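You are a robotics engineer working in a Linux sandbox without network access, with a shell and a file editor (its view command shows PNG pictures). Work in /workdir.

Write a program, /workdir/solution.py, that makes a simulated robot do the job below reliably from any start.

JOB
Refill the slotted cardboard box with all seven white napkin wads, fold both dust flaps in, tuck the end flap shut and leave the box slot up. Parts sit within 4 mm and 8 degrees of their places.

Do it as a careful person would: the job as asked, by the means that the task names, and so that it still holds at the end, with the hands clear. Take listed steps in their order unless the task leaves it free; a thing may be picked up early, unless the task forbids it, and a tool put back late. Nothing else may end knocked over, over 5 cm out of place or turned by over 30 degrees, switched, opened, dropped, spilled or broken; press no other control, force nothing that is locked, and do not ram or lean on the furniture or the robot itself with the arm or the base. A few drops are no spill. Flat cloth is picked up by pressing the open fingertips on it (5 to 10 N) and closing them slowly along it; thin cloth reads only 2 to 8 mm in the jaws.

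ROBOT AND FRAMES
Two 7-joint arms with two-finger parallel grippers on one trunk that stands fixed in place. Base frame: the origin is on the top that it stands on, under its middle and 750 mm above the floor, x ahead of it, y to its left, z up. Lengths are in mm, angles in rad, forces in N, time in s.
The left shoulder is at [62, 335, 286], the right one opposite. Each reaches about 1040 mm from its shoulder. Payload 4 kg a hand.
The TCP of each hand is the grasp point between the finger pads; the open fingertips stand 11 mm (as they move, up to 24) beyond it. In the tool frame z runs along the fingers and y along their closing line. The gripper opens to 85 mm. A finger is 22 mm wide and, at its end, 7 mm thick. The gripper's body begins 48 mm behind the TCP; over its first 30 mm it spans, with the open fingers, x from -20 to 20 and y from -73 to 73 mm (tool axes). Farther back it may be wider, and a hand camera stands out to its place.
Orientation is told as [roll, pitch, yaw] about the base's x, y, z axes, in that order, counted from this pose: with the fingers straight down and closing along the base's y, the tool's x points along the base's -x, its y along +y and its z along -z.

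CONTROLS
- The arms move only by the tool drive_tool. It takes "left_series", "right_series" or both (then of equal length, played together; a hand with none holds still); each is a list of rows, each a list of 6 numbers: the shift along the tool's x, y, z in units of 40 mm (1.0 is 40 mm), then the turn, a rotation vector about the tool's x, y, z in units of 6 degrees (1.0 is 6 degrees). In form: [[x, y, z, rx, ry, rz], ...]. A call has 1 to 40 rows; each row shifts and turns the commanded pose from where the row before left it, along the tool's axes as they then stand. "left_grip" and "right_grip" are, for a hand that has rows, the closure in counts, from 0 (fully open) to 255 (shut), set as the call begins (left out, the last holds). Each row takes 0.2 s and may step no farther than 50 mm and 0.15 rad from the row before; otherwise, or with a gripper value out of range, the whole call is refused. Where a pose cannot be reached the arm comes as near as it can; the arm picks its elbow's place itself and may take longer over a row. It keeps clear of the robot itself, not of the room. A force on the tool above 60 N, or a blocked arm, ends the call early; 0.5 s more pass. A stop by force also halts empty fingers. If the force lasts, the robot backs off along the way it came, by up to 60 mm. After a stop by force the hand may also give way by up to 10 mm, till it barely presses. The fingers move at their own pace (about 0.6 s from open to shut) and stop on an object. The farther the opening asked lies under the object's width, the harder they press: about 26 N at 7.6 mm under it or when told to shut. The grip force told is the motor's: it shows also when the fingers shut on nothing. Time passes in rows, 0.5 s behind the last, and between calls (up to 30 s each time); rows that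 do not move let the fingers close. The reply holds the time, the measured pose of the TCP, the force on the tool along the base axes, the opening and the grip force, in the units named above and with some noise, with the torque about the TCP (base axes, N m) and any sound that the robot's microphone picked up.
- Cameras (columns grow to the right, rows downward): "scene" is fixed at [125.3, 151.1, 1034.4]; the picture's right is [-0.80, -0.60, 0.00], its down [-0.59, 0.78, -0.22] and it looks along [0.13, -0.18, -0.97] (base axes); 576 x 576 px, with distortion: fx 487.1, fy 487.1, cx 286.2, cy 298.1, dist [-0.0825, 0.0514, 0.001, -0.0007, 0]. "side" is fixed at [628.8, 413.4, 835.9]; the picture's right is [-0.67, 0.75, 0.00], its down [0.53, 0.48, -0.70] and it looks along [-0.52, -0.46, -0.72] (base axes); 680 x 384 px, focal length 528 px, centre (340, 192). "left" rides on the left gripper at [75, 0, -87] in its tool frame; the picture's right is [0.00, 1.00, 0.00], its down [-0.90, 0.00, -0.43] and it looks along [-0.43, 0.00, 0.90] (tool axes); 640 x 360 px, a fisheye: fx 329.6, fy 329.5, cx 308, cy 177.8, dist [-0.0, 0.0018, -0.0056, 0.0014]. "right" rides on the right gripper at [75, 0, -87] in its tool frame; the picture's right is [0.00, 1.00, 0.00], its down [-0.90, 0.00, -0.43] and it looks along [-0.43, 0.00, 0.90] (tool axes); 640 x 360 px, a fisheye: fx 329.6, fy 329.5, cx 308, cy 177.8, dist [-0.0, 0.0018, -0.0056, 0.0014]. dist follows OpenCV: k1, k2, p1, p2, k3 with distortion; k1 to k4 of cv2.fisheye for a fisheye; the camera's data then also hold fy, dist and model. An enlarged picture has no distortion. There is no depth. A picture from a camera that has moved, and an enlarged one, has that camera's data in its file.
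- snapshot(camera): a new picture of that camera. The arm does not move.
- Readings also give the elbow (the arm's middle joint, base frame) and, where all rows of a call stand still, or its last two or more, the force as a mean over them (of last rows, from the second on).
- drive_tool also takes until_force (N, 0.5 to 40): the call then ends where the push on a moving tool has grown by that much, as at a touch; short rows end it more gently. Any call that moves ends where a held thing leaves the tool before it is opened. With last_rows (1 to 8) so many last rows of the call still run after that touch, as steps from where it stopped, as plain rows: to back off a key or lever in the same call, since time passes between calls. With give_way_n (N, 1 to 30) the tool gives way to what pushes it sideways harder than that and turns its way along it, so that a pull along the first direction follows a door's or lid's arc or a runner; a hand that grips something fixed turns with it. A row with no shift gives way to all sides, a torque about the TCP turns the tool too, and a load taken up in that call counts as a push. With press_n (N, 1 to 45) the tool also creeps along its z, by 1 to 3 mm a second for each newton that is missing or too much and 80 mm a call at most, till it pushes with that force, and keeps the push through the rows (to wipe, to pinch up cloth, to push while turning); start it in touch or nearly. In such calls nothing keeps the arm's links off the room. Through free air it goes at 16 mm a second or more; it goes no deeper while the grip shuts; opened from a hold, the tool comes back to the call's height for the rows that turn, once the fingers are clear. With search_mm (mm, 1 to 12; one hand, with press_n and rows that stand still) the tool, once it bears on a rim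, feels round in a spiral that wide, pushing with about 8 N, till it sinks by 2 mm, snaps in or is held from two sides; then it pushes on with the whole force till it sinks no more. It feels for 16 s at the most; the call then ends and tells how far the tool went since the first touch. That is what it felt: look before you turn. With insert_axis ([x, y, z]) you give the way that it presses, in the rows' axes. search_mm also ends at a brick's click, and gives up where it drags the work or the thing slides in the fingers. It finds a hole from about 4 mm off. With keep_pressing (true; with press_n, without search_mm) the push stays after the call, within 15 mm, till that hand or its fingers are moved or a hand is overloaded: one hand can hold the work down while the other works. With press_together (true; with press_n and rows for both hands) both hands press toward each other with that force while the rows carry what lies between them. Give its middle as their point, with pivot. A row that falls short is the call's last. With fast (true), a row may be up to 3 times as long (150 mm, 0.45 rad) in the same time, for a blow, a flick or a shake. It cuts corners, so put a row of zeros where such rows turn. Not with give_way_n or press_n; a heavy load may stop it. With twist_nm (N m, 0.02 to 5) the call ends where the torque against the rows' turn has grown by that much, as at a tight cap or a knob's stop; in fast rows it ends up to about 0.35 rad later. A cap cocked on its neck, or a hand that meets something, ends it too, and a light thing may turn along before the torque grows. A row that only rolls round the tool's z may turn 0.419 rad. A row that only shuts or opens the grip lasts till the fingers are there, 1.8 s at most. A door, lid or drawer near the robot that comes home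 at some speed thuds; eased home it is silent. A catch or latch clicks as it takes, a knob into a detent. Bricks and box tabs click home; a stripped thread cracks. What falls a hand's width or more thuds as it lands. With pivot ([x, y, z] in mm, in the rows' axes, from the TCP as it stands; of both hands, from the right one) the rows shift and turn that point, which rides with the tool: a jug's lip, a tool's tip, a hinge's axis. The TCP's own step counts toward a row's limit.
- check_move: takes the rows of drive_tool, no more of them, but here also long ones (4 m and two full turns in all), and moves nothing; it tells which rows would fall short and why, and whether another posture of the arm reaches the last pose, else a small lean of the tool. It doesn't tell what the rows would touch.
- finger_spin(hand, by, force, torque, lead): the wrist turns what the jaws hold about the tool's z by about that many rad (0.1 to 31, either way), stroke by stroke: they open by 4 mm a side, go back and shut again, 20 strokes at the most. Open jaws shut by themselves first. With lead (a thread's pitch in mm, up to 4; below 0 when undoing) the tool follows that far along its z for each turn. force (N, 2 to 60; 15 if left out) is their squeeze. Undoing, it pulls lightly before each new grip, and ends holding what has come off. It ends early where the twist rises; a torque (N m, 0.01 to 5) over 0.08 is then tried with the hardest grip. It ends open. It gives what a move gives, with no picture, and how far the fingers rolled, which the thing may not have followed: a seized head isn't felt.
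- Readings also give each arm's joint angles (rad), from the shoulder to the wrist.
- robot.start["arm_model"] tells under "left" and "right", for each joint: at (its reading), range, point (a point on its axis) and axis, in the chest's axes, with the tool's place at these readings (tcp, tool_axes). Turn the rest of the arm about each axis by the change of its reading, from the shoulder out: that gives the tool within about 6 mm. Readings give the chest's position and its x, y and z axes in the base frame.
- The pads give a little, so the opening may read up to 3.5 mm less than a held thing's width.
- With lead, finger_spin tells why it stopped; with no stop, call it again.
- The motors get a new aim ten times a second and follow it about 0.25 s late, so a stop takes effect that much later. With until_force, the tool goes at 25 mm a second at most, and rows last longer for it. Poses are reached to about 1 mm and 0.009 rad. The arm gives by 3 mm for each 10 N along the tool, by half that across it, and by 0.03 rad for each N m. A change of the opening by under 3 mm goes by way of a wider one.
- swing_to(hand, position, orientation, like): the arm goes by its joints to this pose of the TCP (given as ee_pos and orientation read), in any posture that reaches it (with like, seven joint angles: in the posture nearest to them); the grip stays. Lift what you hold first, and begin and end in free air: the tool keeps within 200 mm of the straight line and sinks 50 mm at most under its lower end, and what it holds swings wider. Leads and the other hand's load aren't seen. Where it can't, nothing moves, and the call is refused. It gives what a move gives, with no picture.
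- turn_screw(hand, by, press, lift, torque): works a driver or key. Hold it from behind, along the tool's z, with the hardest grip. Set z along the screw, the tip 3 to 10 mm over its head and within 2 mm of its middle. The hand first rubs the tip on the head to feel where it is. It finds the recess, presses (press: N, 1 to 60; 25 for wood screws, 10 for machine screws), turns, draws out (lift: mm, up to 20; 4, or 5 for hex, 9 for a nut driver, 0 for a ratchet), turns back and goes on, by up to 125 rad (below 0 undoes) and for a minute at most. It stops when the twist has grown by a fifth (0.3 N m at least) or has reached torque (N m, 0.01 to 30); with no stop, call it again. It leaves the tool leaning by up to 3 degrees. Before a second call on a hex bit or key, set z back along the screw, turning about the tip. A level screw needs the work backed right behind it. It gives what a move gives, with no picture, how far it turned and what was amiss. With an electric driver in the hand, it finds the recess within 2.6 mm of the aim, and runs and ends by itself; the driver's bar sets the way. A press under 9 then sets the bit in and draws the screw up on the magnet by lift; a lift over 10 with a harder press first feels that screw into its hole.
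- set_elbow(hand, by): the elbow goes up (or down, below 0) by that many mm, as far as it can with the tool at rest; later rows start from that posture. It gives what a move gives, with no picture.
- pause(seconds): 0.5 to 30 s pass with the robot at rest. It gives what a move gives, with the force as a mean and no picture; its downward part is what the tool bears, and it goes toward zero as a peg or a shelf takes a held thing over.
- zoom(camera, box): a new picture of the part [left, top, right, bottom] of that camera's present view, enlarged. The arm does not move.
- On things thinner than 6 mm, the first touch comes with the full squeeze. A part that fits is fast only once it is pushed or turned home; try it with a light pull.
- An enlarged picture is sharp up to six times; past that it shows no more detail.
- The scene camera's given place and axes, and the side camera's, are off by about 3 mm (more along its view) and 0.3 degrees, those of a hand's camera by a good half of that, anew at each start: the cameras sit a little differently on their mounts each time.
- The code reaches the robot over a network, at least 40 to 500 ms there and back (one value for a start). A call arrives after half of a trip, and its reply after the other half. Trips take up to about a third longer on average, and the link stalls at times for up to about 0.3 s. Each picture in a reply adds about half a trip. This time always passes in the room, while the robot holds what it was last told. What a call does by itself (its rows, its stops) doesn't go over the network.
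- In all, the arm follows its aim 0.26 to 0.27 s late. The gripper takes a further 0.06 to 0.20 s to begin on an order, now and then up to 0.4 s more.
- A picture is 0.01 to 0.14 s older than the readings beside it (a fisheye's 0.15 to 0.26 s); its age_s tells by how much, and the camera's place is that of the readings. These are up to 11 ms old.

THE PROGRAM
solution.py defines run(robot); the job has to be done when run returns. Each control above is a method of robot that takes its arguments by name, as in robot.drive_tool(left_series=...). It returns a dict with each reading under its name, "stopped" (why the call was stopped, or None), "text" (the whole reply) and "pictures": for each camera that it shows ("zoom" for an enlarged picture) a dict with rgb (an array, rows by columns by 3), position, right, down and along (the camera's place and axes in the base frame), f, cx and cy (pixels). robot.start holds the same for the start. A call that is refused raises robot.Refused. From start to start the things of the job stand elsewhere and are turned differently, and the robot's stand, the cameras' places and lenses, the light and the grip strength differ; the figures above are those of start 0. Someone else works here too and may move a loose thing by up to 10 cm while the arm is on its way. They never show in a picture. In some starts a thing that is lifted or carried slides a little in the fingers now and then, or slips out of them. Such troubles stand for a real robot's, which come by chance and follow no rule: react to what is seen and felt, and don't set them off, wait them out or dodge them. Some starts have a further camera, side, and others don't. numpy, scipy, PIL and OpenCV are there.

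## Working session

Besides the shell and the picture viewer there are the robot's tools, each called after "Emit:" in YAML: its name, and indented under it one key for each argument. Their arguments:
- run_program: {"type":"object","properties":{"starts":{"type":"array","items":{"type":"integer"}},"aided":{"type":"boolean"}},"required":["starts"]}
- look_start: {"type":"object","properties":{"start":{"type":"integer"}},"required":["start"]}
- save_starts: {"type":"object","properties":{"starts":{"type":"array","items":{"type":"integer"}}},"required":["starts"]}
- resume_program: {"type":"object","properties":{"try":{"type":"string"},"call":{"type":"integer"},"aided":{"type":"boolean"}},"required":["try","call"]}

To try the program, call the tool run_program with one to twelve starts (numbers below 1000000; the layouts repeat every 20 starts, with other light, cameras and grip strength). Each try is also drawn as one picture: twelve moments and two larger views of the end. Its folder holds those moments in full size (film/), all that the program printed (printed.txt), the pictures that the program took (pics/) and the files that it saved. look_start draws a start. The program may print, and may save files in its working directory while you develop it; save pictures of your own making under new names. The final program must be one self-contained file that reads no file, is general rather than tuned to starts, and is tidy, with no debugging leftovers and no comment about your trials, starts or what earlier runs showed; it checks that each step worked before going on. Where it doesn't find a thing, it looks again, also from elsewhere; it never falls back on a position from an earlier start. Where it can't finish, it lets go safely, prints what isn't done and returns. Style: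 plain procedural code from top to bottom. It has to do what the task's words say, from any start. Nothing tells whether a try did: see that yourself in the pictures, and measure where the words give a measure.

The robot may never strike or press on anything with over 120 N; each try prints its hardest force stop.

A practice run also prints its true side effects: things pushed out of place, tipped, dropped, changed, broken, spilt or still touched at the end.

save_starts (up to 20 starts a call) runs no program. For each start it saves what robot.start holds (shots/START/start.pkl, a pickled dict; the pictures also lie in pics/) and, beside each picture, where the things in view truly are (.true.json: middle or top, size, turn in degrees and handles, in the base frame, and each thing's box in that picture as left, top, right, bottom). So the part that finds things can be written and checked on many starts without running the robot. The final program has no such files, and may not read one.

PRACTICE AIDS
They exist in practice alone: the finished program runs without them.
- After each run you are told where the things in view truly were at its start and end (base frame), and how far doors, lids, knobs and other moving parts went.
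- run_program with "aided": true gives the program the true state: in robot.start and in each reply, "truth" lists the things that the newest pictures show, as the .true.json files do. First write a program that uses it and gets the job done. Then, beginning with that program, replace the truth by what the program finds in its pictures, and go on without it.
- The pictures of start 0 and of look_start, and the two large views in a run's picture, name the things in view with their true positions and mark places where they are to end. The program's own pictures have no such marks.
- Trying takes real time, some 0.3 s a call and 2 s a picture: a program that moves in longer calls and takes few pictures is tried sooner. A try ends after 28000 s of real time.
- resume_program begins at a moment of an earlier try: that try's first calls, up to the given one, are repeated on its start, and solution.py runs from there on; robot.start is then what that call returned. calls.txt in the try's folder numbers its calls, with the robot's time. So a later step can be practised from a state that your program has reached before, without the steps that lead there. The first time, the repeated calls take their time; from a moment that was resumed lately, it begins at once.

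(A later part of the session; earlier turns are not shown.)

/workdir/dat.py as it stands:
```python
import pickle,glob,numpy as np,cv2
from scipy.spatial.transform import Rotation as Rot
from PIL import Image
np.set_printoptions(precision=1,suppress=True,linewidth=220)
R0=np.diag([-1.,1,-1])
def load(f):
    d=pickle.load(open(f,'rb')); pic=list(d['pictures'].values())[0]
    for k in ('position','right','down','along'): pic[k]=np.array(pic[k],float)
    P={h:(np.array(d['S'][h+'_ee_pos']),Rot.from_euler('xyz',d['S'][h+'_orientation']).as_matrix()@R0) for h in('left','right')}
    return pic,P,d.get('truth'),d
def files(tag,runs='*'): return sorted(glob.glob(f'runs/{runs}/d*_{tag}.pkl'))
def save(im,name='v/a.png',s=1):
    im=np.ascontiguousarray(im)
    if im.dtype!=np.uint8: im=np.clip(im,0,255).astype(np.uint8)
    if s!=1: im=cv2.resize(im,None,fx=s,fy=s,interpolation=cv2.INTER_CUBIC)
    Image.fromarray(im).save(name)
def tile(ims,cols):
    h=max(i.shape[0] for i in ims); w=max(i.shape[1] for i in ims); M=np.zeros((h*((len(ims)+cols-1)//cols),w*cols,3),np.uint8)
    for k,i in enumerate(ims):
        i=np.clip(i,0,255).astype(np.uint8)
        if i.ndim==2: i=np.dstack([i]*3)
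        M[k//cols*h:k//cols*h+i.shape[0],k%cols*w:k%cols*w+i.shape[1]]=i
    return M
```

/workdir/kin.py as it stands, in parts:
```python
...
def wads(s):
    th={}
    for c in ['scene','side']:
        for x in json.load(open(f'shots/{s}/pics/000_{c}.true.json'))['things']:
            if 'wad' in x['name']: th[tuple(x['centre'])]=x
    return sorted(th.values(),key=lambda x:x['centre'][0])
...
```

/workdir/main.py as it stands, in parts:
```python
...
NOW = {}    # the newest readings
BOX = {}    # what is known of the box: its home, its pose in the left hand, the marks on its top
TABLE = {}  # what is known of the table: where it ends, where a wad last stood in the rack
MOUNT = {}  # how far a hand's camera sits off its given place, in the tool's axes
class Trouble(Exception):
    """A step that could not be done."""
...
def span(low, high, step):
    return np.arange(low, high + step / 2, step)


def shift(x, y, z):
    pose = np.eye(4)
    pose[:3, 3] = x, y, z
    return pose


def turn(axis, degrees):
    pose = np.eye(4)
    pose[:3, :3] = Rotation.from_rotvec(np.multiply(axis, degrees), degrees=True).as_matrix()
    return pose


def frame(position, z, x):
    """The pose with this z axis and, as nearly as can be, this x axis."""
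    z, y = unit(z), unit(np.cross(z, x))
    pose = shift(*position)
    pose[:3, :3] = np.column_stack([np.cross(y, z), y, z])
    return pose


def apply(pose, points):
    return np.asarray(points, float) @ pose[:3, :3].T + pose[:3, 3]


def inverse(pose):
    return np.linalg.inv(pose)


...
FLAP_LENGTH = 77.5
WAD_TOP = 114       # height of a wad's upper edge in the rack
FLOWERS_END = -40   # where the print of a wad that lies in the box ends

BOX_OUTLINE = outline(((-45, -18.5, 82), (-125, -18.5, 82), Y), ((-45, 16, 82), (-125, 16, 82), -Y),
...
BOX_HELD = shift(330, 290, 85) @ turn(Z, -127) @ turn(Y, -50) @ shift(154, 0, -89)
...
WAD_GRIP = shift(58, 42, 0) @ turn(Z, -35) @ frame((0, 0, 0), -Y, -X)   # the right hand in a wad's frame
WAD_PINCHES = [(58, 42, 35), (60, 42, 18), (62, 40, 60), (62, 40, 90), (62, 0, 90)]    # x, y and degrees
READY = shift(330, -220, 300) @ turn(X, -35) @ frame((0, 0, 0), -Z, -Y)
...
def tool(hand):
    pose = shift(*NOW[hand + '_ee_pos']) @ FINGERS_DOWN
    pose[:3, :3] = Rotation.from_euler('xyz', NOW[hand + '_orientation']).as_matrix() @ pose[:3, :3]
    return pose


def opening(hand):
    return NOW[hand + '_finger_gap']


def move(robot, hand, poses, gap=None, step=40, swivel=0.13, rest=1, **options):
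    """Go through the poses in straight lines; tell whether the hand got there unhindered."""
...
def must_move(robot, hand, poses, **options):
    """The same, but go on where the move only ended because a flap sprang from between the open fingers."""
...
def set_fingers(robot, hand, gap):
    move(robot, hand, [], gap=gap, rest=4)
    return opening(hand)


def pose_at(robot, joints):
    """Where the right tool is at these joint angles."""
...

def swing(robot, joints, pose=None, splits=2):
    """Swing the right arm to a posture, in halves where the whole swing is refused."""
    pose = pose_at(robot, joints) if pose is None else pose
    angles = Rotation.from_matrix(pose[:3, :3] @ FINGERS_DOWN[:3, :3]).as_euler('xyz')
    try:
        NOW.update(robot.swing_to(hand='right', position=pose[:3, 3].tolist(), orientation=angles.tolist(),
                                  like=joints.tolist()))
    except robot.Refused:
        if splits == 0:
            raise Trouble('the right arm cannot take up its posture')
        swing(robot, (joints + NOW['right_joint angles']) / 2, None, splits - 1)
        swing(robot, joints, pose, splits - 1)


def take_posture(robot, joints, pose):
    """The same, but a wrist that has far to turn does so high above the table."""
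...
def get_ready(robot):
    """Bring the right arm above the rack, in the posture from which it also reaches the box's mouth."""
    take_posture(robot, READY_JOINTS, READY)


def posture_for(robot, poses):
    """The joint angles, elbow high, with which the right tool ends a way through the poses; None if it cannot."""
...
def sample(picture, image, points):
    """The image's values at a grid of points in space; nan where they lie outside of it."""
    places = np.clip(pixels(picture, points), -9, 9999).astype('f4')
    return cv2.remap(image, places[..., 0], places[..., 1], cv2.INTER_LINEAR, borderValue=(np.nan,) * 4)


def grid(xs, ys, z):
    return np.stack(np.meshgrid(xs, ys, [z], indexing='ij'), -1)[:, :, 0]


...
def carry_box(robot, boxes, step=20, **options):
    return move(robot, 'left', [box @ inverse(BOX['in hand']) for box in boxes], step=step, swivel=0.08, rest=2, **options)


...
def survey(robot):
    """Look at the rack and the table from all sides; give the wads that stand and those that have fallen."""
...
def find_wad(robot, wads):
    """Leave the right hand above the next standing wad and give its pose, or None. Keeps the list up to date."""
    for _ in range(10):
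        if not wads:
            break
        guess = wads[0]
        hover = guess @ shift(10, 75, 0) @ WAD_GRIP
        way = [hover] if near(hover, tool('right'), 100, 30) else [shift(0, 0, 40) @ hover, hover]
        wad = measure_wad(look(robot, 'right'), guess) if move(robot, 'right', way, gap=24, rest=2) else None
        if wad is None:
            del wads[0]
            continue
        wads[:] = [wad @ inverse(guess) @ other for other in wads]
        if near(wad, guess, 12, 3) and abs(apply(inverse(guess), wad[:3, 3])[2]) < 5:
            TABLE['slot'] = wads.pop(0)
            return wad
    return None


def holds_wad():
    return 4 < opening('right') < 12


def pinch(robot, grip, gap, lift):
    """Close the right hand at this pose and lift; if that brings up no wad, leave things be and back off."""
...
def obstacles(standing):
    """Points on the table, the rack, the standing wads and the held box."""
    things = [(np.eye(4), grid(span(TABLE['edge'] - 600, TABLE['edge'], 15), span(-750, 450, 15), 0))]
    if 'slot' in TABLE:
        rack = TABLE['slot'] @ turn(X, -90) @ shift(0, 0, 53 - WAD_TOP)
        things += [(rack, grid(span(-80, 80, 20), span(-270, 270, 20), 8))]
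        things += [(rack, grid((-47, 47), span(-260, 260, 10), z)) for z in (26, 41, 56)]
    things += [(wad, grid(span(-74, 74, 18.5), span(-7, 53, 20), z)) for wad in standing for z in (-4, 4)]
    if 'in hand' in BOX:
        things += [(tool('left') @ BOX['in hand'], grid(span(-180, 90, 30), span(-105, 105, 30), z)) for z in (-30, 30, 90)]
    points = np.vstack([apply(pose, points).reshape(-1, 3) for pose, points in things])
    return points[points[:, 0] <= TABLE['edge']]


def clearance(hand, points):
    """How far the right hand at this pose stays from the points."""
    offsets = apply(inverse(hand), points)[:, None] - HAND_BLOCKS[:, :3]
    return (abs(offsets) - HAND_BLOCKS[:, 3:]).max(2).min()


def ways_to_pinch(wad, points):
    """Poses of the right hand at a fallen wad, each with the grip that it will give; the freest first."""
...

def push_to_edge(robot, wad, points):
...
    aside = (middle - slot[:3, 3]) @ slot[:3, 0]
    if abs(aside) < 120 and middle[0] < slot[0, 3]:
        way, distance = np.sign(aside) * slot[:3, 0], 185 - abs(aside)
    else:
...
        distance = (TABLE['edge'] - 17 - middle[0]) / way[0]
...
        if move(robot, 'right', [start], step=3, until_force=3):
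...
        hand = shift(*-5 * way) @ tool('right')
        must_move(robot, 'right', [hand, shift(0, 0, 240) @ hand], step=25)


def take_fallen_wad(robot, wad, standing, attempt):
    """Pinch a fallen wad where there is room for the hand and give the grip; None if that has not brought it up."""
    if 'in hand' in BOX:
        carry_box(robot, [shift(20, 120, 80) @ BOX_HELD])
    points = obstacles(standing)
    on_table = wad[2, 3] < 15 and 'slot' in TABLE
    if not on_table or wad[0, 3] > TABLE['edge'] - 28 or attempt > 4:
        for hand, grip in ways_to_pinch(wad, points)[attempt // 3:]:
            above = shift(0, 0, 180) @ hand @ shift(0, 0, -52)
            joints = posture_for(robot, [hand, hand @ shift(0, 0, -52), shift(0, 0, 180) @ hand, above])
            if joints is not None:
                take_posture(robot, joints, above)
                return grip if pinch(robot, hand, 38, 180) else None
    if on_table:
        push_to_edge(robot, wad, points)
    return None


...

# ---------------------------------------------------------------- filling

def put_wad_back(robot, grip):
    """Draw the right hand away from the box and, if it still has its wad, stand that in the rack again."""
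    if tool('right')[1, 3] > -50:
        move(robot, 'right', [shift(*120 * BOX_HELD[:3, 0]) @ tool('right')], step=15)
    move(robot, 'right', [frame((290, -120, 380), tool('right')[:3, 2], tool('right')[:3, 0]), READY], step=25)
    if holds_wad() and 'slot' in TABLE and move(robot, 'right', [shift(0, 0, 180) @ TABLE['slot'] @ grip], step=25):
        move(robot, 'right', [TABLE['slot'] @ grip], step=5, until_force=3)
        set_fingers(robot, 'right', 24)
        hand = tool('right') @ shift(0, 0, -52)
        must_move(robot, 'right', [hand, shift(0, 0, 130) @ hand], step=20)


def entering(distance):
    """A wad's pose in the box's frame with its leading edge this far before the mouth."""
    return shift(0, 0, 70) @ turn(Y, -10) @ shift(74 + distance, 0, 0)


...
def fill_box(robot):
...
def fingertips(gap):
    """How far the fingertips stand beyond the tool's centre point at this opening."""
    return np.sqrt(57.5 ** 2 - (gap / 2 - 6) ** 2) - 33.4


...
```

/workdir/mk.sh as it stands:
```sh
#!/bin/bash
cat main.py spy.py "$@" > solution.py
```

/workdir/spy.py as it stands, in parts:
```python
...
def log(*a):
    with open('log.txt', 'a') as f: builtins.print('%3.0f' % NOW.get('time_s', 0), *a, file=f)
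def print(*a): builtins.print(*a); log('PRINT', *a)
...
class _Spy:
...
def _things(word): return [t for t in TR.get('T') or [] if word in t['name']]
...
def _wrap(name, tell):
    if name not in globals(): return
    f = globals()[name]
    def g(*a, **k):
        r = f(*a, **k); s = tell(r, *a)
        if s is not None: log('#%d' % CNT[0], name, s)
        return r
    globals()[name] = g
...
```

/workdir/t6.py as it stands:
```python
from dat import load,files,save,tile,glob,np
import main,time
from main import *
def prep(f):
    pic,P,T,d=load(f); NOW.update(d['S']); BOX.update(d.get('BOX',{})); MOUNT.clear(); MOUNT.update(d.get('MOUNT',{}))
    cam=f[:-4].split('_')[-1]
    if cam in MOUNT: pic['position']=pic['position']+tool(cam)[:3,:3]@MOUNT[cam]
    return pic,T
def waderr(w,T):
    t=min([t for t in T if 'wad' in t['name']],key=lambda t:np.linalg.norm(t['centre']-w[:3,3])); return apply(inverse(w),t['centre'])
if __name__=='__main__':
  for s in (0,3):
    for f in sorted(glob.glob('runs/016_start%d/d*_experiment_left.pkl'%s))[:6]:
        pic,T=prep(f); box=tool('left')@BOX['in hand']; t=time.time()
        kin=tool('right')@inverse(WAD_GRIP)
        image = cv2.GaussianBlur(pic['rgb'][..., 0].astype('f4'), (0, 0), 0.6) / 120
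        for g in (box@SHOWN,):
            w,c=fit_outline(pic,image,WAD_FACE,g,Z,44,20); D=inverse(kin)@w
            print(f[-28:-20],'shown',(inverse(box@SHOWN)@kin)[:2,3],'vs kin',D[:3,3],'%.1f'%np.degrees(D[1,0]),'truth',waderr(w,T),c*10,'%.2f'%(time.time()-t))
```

```bash
cd /workdir && python3 - <<'EOF'
s=open('main.py').read()
s=s.replace("WAD_PINCHES = [(58, 42, 35), (62, 40, 60), (62, 40, 90), (62, 0, 90), (62, -30, 90)]","WAD_PINCHES = [(58, 42, 35), (60, 42, 18), (62, 40, 60), (62, 40, 90), (62, 0, 90)]")
a=s.index("def push_to_edge"); b=s.index("def take_fallen_wad")
s=s[:a]+'''def push_to_edge(robot, wad, points):
    """Push a wad that lies on the table out of the rack's line, or else till it juts out square over the edge."""
    middle, slot = wad[:3, 3] * [1, 1, 0], TABLE['slot']
    aside = (middle - slot[:3, 3]) @ slot[:3, 0]
    if abs(aside) < 120 and middle[0] < slot[0, 3]:
        way, distance = np.sign(aside) * slot[:3, 0], 185 - abs(aside)
    else:
        way = np.sign(slot[0, 2]) * slot[:3, 2] if abs(aside) < 200 and middle[0] < TABLE['edge'] - 90 else X
        distance = (TABLE['edge'] - 17 - middle[0]) / way[0]
    square, half = max(((sign * wad[:3, k], half) for sign in (1, -1) for k, half in ((0, 74), (1, 53))),
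                       key=lambda side: side[0] @ way + 0.3 * (side[1] < 60))
    behind = shift(-half - 11, 0, fingertips(60) + 2.5) @ frame((0, 0, 0), -Z, X if square[1] < 0.7 else -X)
    start = frame(middle - 8 * square * [1, 1, 0], Z, square) @ behind
    if clearance(shift(0, 0, 10) @ start, points) > 0:
        must_move(robot, 'right', [shift(0, 0, 240) @ start, shift(0, 0, 25) @ start], gap=60, step=25, rest=0)
        if move(robot, 'right', [start], step=3, until_force=3):
            pushes = [frame(middle, Z, square) @ behind, frame(middle + distance * way, Z, way) @ behind]
            move(robot, 'right', pushes, step=5, swivel=0.03, until_force=3)
        hand = shift(*-5 * way) @ tool('right')
        must_move(robot, 'right', [hand, shift(0, 0, 240) @ hand], step=25)


'''+s[b:]
open('main.py','w').write(s)
EOF
cat > x4.py <<'EOF'
DROPS = {0: ((0, 0, 0), 0, 60), 2: ((0, 190, -60), 0, -50), 4: ((10, 20, 0), 20, -70)}
_pwi = put_wad_in; _n = [0]
def put_wad_in(robot, grip):
    k = _n[0]; _n[0] += 1
    log('GRIP', k, grip[:2, 3], '%.0f' % np.degrees(np.arctan2(-grip[0, 2], -grip[1, 2])))
    if k in DROPS:
        by, sw, lean = DROPS[k]; w = tool('right') @ inverse(grip)
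        must_move(robot, 'right', [shift(*by) @ w @ turn(Z, sw) @ turn(X, lean) @ grip], step=20)
        set_fingers(robot, 'right', 40)
        move(robot, 'right', [shift(0, 0, 80) @ tool('right')])
        log('DROPPED', k)
        raise Trouble('dropped')
    _pwi(robot, grip)
def _loose(): return [(*np.round(t['centre']).astype(int).tolist(), round(t['yaw']), round(t['tilt'])) for t in _things('wad') if (abs(t['centre'][2] - 61) > 3 or abs(t['tilt'] - 90) > 6) and t['centre'][1] < 150]
_wrap('survey', lambda r, *a: 'standing %d fallen %s true %s' % (len(r[0]), [w[:3, 3].round().tolist() for w in r[1]], _loose()))
_wrap('pinch', lambda r, robot, g, gap, lift: None if r and gap < 30 else '%s at %s dir %s gap %s' % (r, g[:3, 3].round(), g[:3, 2], opening('right')))
_wrap('push_to_edge', lambda r, *a: 'done')
_wrap('take_fallen_wad', lambda r, *a: 'none' if r is None else 'ok')
def experiment(robot):
    NOW.update(robot.start)
    try: fill_box(robot)
    except Trouble as e: log('TROUBLE', e)
EOF
./mk.sh x4.py; python3 -c "import solution"
```

```text
(no output)
```

Emit:
run_program:
  starts: [2]
  aided: true

```text
start 2: the program ran to its end; ended at 598 s after 338 calls; force stops 0; side effects: napkin box is still touched; wad is still touched; picture: runs/030_start2/film.png
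truly, at the start (base frame, mm): slotted cardboard box middle [180.0, 80.0, 41.0], turned 88.0 degrees; white napkin wad middle [394.0, -223.0, 61.0], turned 86.0 degrees; white napkin wad middle [352.0, -220.0, 61.0], turned 86.0 degrees; white napkin wad middle [310.0, -217.0, 61.0], turned 86.0 degrees; white napkin wad middle [268.0, -214.0, 61.0], turned 86.0 degrees; white napkin wad middle [226.0, -211.0, 61.0], turned 86.0 degrees; white napkin wad middle [185.0, -208.0, 61.0], turned 86.0 degrees; white napkin wad middle [143.0, -205.0, 61.0], turned 86.0 degrees; front dust flap middle [243.0, -28.0, 39.0], turned to 111.0 degrees (shut 0.0, open 120.0); tuck tab middle [174.0, -78.0, 46.0], turned to 45.0 degrees (shut 0.0, open 80.0)
truly, at the end (base frame, mm): slotted cardboard box middle [302.0, 349.0, 185.0], turned 53.0 degrees; white napkin wad middle [456.0, -206.0, 4.0], turned 84.0 degrees; white napkin wad middle [286.0, 338.0, 153.0], turned -127.0 degrees; white napkin wad middle [691.0, -81.0, 524.0], turned 21.0 degrees; white napkin wad middle [298.0, 337.0, 158.0], turned -127.0 degrees; white napkin wad middle [299.0, 345.0, 164.0], turned -127.0 degrees; white napkin wad middle [308.0, 346.0, 169.0], turned -127.0 degrees; white napkin wad middle [156.0, -147.0, 61.0], turned 87.0 degrees; front dust flap middle [313.0, 254.0, 265.0], turned to 103.7 degrees (shut 0.0, open 120.0); rear dust flap middle [208.0, 332.0, 266.0], turned to 103.7 degrees (shut 0.0, open 120.0); box end flap middle [242.0, 268.0, 266.0], turned to 68.1 degrees (shut 0.0, open 90.0); tuck tab middle [238.0, 262.0, 308.0], turned to 44.9 degrees (shut 0.0, open 80.0); marker pen middle [32.0, 653.0, 9.0], turned 70.0 degrees
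truly, parts that move: front dust flap turns from 0 (shut) to 120 (open) degrees: 111 at the start, 103.7 to 111 on the way, 103.7 at the end; tuck tab turns from 0 (shut) to 80 (open) degrees: 45 at the start, 44.9 to 45 on the way, 44.9 at the end; rear dust flap turns from 0 (shut) to 120 (open) degrees: 111.1 at the start, 103.7 to 111.1 on the way, 103.7 at the end; box end flap turns from 0 (shut) to 90 (open) degrees: 61.4 at the start, 61.4 to 68.1 on the way, 68.1 at the end
```

```bash
cd /workdir && cut -c1-260 runs/030_start2/log.txt
```

```text
 14 #11 calibrate_camera [-1.1  0.1 -1.3]
 21 #16 grip_box c [ 0.4 -1.2  0. ] hinge [ 0.5 -0.4  0. ]
 58 #33 survey standing 7 fallen [] true []
 72 GRIP 0 [58. 42.] 35
 72 #40 put_wad_in r [ 423. -168.  217.] F [-0.4  0.1 -0.5] gap 8.4 [ 0.6  1.   0.2  1.  -3.1 -2.   1.3]  right hand out of reach, approached as far as the arm can: row 7 (row 7: joint 5, 6 at its end (1 is at the sh
 75 #41 put_wad_back r [ 415. -166.  226.] F [-0.1 -0.5 -0.1] gap 8.4 [ 0.6  0.9  0.2  1.  -3.1 -2.1  1.3]  right hand out of reach, approached as far as the arm can: row 1 (row 1: joint 5, 6 at its end (1 is at the sh
 78 #43 put_wad_back r [ 397. -166.  142.] F [-0.2 -0.6 -0.1] gap 8.4  stopped in row 30 (right hand): the force on the tool changed by as much as was asked; the commanded pose now  
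 90 #45 put_wad_back done
105 #60 survey standing 6 fallen [] true [(456, -206, 4, 84, 180)]
119 GRIP 1 [58. 42.] 35
152 #84 pinch r [ 294. -160.  189.] F [0.  0.8 0.6] gap 0.1  stopped in row 8 (right hand): the held thing left the tool; the commanded pose is now the measured one 
158 #86 pinch False at [ 296. -161.  103.] dir [-0.1 -0.6 -0.8] gap 23.8
172 #99 survey standing 5 fallen [[457.0, -208.0, 2.0]] true [(456, -206, 4, 84, 180)]
178 #100 push_to_edge done
178 #100 take_fallen_wad none
191 #113 survey standing 5 fallen [[457.0, -208.0, 2.0]] true [(456, -206, 4, 84, 180)]
205 GRIP 2 [58. 42.] 35
211 DROPPED 2
217 #124 put_wad_back done
235 #141 survey standing 4 fallen [[457.0, -208.0, 3.0], [243.0, 8.0, 2.0]] true [(456, -206, 4, 84, 180), (242, 9, 4, 85, 0)]
240 #142 push_to_edge done
240 #142 take_fallen_wad none
254 #155 survey standing 4 fallen [[457.0, -208.0, 4.0], [242.0, 8.0, 3.0]] true [(456, -206, 4, 84, 180), (242, 9, 4, 85, 0)]
258 #156 push_to_edge done
258 #156 take_fallen_wad none
272 #169 survey standing 4 fallen [[457.0, -207.0, 2.0], [242.0, 8.0, 2.0]] true [(456, -206, 4, 84, 180), (242, 9, 4, 85, 0)]
286 GRIP 3 [58. 42.] 35
327 GRIP 4 [58. 42.] 35
327 #196 put_wad_in r [ 188. -140.  226.] F [0.1 0.2 0.5] gap 8.4 [ 1.3  0.5 -0.6  2.1 -2.5 -1.6 -1.4]  right hand out of reach, approached as far as the arm can: row 9 (row 9: the arm would meet the robot's body; 
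335 #199 put_wad_back r [ 213. -152.  150.] F [0.1 0.6 0. ] gap 8.4  stopped in row 29 (right hand): the force on the tool changed by as much as was asked; the commanded pose now  
346 #201 put_wad_back done
361 #216 survey standing 3 fallen [[457.0, -207.0, 5.0], [243.0, 8.0, 2.0]] true [(456, -206, 4, 84, 180), (242, 9, 4, 85, 0)]
367 #217 push_to_edge done
367 #217 take_fallen_wad none
381 #230 survey standing 3 fallen [[242.0, 8.0, 2.0]] true [(456, -206, 4, 84, 180), (242, 9, 4, 85, 0)]
408 #236 push_to_edge done
408 #236 take_fallen_wad none
425 #249 survey standing 3 fallen [[484.0, 3.0, 2.0]] true [(456, -206, 4, 84, 180), (483, 4, 4, 90, 0)]
438 GRIP 5 [58. 42.] 35
479 GRIP 6 [58. 42.] 35
517 GRIP 7 [58. 42.] 35
517 #295 put_wad_in r [ 192. -136.  290.] F [-0.1  0.1  0.2] gap 0.0  stopped in row 8 (right hand): the held thing left the tool; the commanded pose is now the measured one 
524 #296 put_wad_back done
539 #311 survey standing 1 fallen [[458.0, -208.0, 1.0], [484.0, 3.0, 0.0]] true [(456, -206, 4, 84, 180), (483, 4, 4, 90, 0)]
544 #312 push_to_edge done
544 #312 take_fallen_wad none
558 #325 survey standing 1 fallen [[484.0, 4.0, -0.0]] true [(456, -206, 4, 84, 180), (483, 4, 4, 90, 0)]
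586 #332 set_fingers r [530. -68.   7.] F [0.4 0.4 8.7] gap 15.0   
591 #333 pinch True at [530. -69.   0.] dir [-0.5  0.8 -0.3] gap 8.4
591 #333 take_fallen_wad ok
594 REFUSED swing_to it found no way there; nothing moved
594 REFUSED swing_to it found no way there; nothing moved
598 REFUSED swing_to it found no way there; nothing moved
598 TROUBLE the right arm cannot take up its posture
598 END bo 68 fr 104 re 104 tu 45 - 0.9 0.9 2.0 2.0 2.9 3.9 3.9
```

View /workdir/runs/030_start2/film.png

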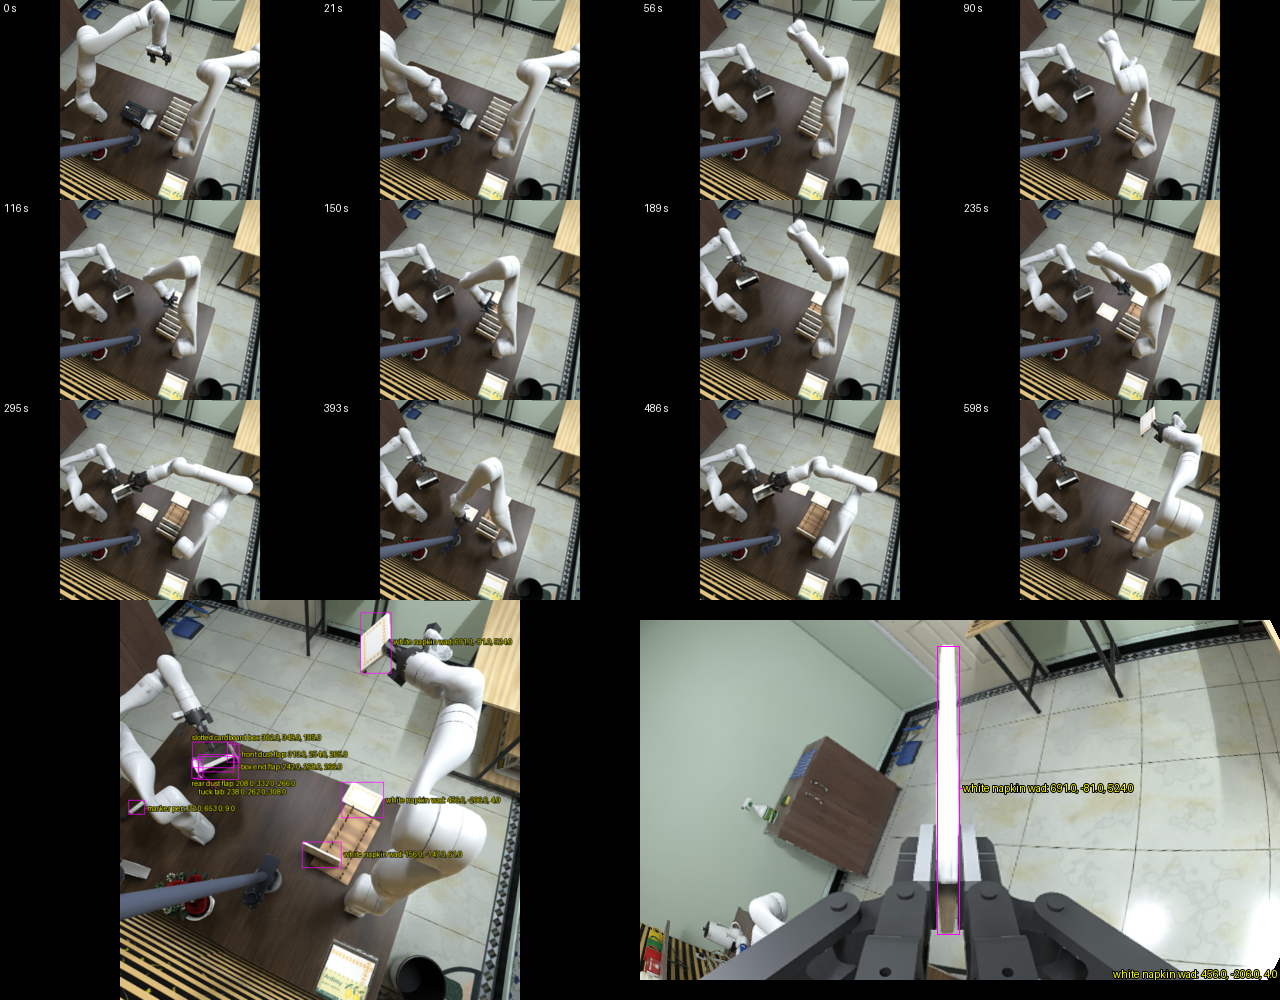

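```bash
cd /workdir && python3 - <<'EOF'
from dat import *
last=None
for f in sorted(glob.glob('runs/030_start2/d*_right.pkl')):
    pic,P,T,d=load(f)
    w=sorted([t['centre'] for t in T if 'wad' in t['name'] and abs(t['centre'][2]-61)<3])
    s=str([(round(c[0]),round(c[1])) for c in w][:1])
    if s!=last and w and w[0][0]<165: print(f[-28:],d['time_s'] if 'time_s' in d else d['S']['time_s'],s); last=s
EOF
sed -n 34,46p runs/030_start2/calls.txt | cut -c1-150
```

```text
start2/d023_survey_right.pkl 46.6 [(143, -205)]
start2/d050_survey_right.pkl 94.3 [(123, -199)]
art2/d271_find_wad_right.pkl 470.4 [(126, -200)]
start2/d301_survey_right.pkl 527.5 [(156, -147)]
34 63.5 s drive_tool
35 63.6 s snapshot
36 64.8 s drive_tool
37 68.0 s drive_tool
38 69.8 s drive_tool
39 72.4 s drive_tool
40 75.2 s drive_tool
41 76.1 s drive_tool
42 78.1 s drive_tool
43 84.8 s drive_tool
44 86.6 s drive_tool
45 89.5 s drive_tool
46 89.6 s snapshot
```

```bash
cd /workdir && python3 - <<'EOF'
from t6 import *
fs=sorted(glob.glob('runs/030_start2/d*survey_right.pkl'))[-6:]
ims=[]
for f in (fs[0],fs[5]):
    pic,T=prep(f)
    g=grid(span(80,440,0.5),span(-310,-100,0.5),56)
    ims.append(np.nan_to_num(sample(pic,pic['rgb'].astype('f4'),g)).transpose(1,0,2))
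save(tile(ims,1))
EOF
```

```text
(no output)
```

View /workdir/v/a.png

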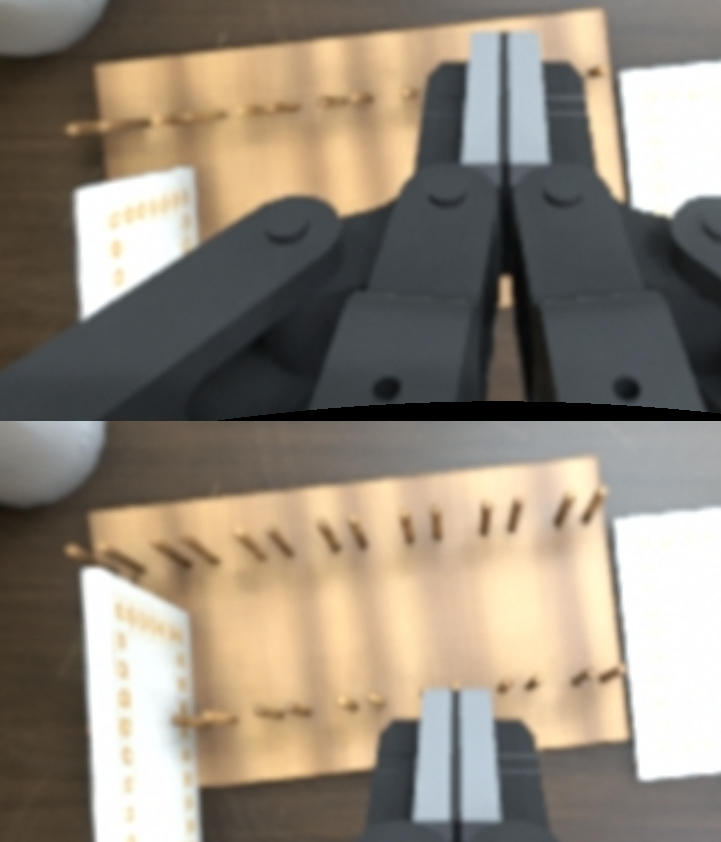

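```bash
cd /workdir && python3 - <<'EOF'
s=open('main.py').read()
def rep(a,b):
    global s
    assert s.count(a)==1,(s.count(a),a)
    s=s.replace(a,b)
def between(a,b,new):
    global s
    i=s.index(a); j=s.index(b,i); s=s[:i]+new+s[j:]
rep("TABLE = {}  # what is known of the table: where it ends, where a wad last stood in the rack","TABLE = {}  # what is known of the table: its edge, the rack's pose, the slot that was emptied last")
rep("WAD_TOP = 114       # height of a wad's upper edge in the rack\n","WAD_TOP = 114       # height of a wad's upper edge in the rack\nRACK_PITCH = 42\n")
rep("""def swing(robot, joints, pose=None, splits=2):""","""def swing(robot, joints, pose=None, splits=3):""")
rep("""        swing(robot, (joints + NOW['right_joint angles']) / 2, None, splits - 1)
""","""        half = (joints + NOW['right_joint angles']) / 2
        half[5] = np.copysign(max(abs(half[5]), 0.3), half[5])  # a straight wrist is no place to stop
        swing(robot, half, None, splits - 1)
""")
rep("""            TABLE['slot'] = wads.pop(0)
""","""            if len(wads) > 1 or 'rack' not in TABLE:
                TABLE['rack'] = wads[-1] @ shift(0, 53 - WAD_TOP, 3 * RACK_PITCH) @ turn(X, -90)
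            TABLE['slot'] = wads.pop(0)
""")
between("    if 'slot' in TABLE:\n        rack =","    things += [(wad, grid","""    if 'rack' in TABLE:
        things += [(TABLE['rack'], grid(span(-80, 80, 20), span(-150, 150, 20), 8))]
        things += [(TABLE['rack'], grid((-47, 47), span(-140, 140, 10), z)) for z in (26, 41, 56)]
""")
rep("""    points = np.vstack([apply(pose, points).reshape(-1, 3) for pose, points in things])
    return points[points[:, 0] <= TABLE['edge']]
""","""    return np.vstack([apply(pose, points).reshape(-1, 3) for pose, points in things])
""")
between("def push_to_edge","# ---------------------------------------------------------------- filling",'''def ways_to_push(wad):
    """Directions and distances that bring a wad on the table to its edge, or first out of the rack's line."""
    rack, to_edge = TABLE['rack'], TABLE['edge'] - 17 - wad[0, 3]
    aside, behind, _ = apply(inverse(rack), wad[:3, 3])
    ahead = -rack[:3, 1] if abs(aside) < 220 and to_edge > 70 else X
    sideways = [(side * rack[:3, 0], 185 - side * aside) for side in (np.sign(aside), -np.sign(aside))]
    return [(ahead, to_edge / ahead[0])] + sideways if abs(aside) > 120 or behind < 0 else sideways


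def push_wad(robot, wad, points):
    """Push a wad along the table with the open fingertips on one of its sides, which squares it to the way."""
    middle = wad[:3, 3] * [1, 1, 0]
    for way, distance in ways_to_push(wad):
        square, half = max(((sign * wad[:3, k], half) for sign in (1, -1) for k, half in ((0, 74), (1, 53))),
                           key=lambda side: side[0] @ way + 0.3 * (side[1] < 60))
        behind = frame((-half - 11, 0, fingertips(60) + 2.5), -Z, X if square[1] < 0.7 else -X)
        start = frame(middle, Z, square) @ shift(-8, 0, 0) @ behind
        if clearance(start, points[points[:, 2] > 0]) > 0:
            if move(robot, 'right', [shift(0, 0, 240) @ start, shift(0, 0, 25) @ start], gap=60, step=25):
                pushes = [start, frame(middle, Z, square) @ behind, frame(middle + distance * way, Z, way) @ behind]
                move(robot, 'right', pushes, step=5, swivel=0.03, until_force=3)
            hand = shift(*-5 * way) @ tool('right')
            move(robot, 'right', [hand, frame((*hand[:2, 3], 270), hand[:3, 2], hand[:3, 0])], step=25)
            return


def take_fallen_wad(robot, wad, standing, tries):
    """Pinch a fallen wad where there is room for the hand and give the grip; None if that has not brought it up.

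    A wad that lies flat on the table can only be pinched where it juts out over the edge.
    """
    if 'in hand' in BOX:
        carry_box(robot, [shift(20, 120, 80) @ BOX_HELD])
    points = obstacles(standing)
    for hand, grip in ways_to_pinch(wad, points)[tries:]:
        above = shift(0, 0, 180) @ hand @ shift(0, 0, -52)
        joints = posture_for(robot, [hand, hand @ shift(0, 0, -52), shift(0, 0, 180) @ hand, above])
        if joints is not None:
            take_posture(robot, joints, above)
            return grip if pinch(robot, hand, 42, 180) else None
    if wad[2, 3] < 30 and 'rack' in TABLE:
        push_wad(robot, wad, points)
    return None


def take_wad(robot, wads):
    """Take the next wad and give the hand's pose on it. One that has fallen on the rack comes first."""
    for attempt in range(9):
        get_ready(robot)
        fallen = []
        if not wads:
            wads[:], fallen = survey(robot)
        if fallen and (not wads or fallen[0][2, 3] > 30 and attempt % 3 < 2):
            grip = take_fallen_wad(robot, fallen[attempt // 3 % len(fallen)], wads, attempt // 3)
            if grip is not None:
                wads.clear()
                get_ready(robot)
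                return grip
        else:
            wads[:] = wads[attempt // 3:] or wads
            wad = find_wad(robot, wads)
            if wad is not None and pinch(robot, wad @ WAD_GRIP, 24, 130):
                return WAD_GRIP
        wads.clear()
    raise Trouble('no further wad could be taken')


''')
between("def put_wad_back","def entering",'''def put_wad_back(robot, grip):
    """Draw the right hand away from the box and, if it still has its wad, stand that between two slots."""
    if tool('right')[1, 3] > -50:
        move(robot, 'right', [shift(*120 * BOX_HELD[:3, 0]) @ tool('right')], step=15)
    move(robot, 'right', [frame((290, -120, 380), tool('right')[:3, 2], tool('right')[:3, 0]), READY], step=25)
    if holds_wad() and 'slot' in TABLE:
        outermost = apply(inverse(TABLE['rack']), TABLE['slot'][:3, 3])[1] < -2.5 * RACK_PITCH
        seat = TABLE['slot'] @ shift(0, 0, RACK_PITCH * (-0.5 if outermost else 0.5)) @ grip
        if move(robot, 'right', [shift(0, 0, 180) @ seat, shift(0, 0, 120) @ seat], step=25):
            move(robot, 'right', [seat], step=5, until_force=3)
            set_fingers(robot, 'right', 18)
            hand = tool('right') @ shift(0, 0, -52)
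            must_move(robot, 'right', [hand, shift(0, 0, 130) @ hand], step=20)


''')
open('main.py','w').write(s)
EOF
cat > x5.py <<'EOF'
def experiment(robot):
    NOW.update(robot.start); get_ready(robot)
    for w in [(-0.7,1.7,0.6),(-0.8,1.8,-2.5),(0.3,1.9,-0.7),(0.8,1.4,2.2),(2.4,-1.5,0.9),(-2.4,-1.9,-1.0),(0.2,1.4,-2.5),(-0.3,0.9,-2.7),(0,1.9,1.1)]:
        j = np.array([-0.3,0.5,-0.2,1.2,*w]); c=CNT[0]; t=NOW['time_s']
        try:
            take_posture(robot, j, pose_at(robot, j)); c1=CNT[0]; j1=np.array(NOW['right_joint angles'])
            get_ready(robot); log(w, c1-c, CNT[0]-c1, j1, np.array(NOW['right_joint angles']), NOW['time_s']-t)
        except Trouble as e: log(w, 'TROUBLE', np.array(NOW['right_joint angles']))
EOF
./mk.sh x5.py; python3 -c "import solution"
```

```text
(no output)
```

Emit:
run_program:
  starts: [2]
  aided: true

```text
start 2: the program ran to its end; ended at 302 s after 61 calls; force stops 0; side effects: none; picture: runs/031_start2/film.png
truly, at the start (base frame, mm): slotted cardboard box middle [180.0, 80.0, 41.0], turned 88.0 degrees; white napkin wad middle [394.0, -223.0, 61.0], turned 86.0 degrees; white napkin wad middle [352.0, -220.0, 61.0], turned 86.0 degrees; white napkin wad middle [310.0, -217.0, 61.0], turned 86.0 degrees; white napkin wad middle [268.0, -214.0, 61.0], turned 86.0 degrees; white napkin wad middle [226.0, -211.0, 61.0], turned 86.0 degrees; white napkin wad middle [185.0, -208.0, 61.0], turned 86.0 degrees; white napkin wad middle [143.0, -205.0, 61.0], turned 86.0 degrees; front dust flap middle [243.0, -28.0, 39.0], turned to 111.0 degrees (shut 0.0, open 120.0); tuck tab middle [174.0, -78.0, 46.0], turned to 45.0 degrees (shut 0.0, open 80.0)
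truly, at the end (base frame, mm): slotted cardboard box middle [180.0, 80.0, 41.0], turned 88.0 degrees; white napkin wad middle [394.0, -223.0, 61.0], turned 86.0 degrees; white napkin wad middle [352.0, -220.0, 61.0], turned 86.0 degrees; white napkin wad middle [310.0, -217.0, 61.0], turned 86.0 degrees; white napkin wad middle [268.0, -214.0, 61.0], turned 86.0 degrees; white napkin wad middle [226.0, -211.0, 61.0], turned 86.0 degrees; white napkin wad middle [185.0, -208.0, 61.0], turned 86.0 degrees; white napkin wad middle [143.0, -205.0, 61.0], turned 86.0 degrees; wooden peg rack middle [268.0, -214.0, 28.0], turned 86.0 degrees; tuck tab middle [174.0, -78.0, 46.0], turned to 45.0 degrees (shut 0.0, open 80.0); front dust flap middle [243.0, -28.0, 39.0], turned to 111.0 degrees (shut 0.0, open 120.0); box end flap middle [176.0, -44.0, 20.0], turned to 61.4 degrees (shut 0.0, open 90.0); rear dust flap middle [109.0, -23.0, 39.0], turned to 111.1 degrees (shut 0.0, open 120.0)
truly, parts that move: front dust flap turns from 0 (shut) to 120 (open) degrees: 111 at the start, 111 to 111 on the way, 111 at the end; tuck tab turns from 0 (shut) to 80 (open) degrees: 45 at the start, 45 to 45 on the way, 45 at the end; box end flap turns from 0 (shut) to 90 (open) degrees: 61.4 at the start, 61.4 to 61.4 on the way, 61.4 at the end; rear dust flap turns from 0 (shut) to 120 (open) degrees: 111.1 at the start, 111.1 to 111.1 on the way, 111.1 at the end
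```

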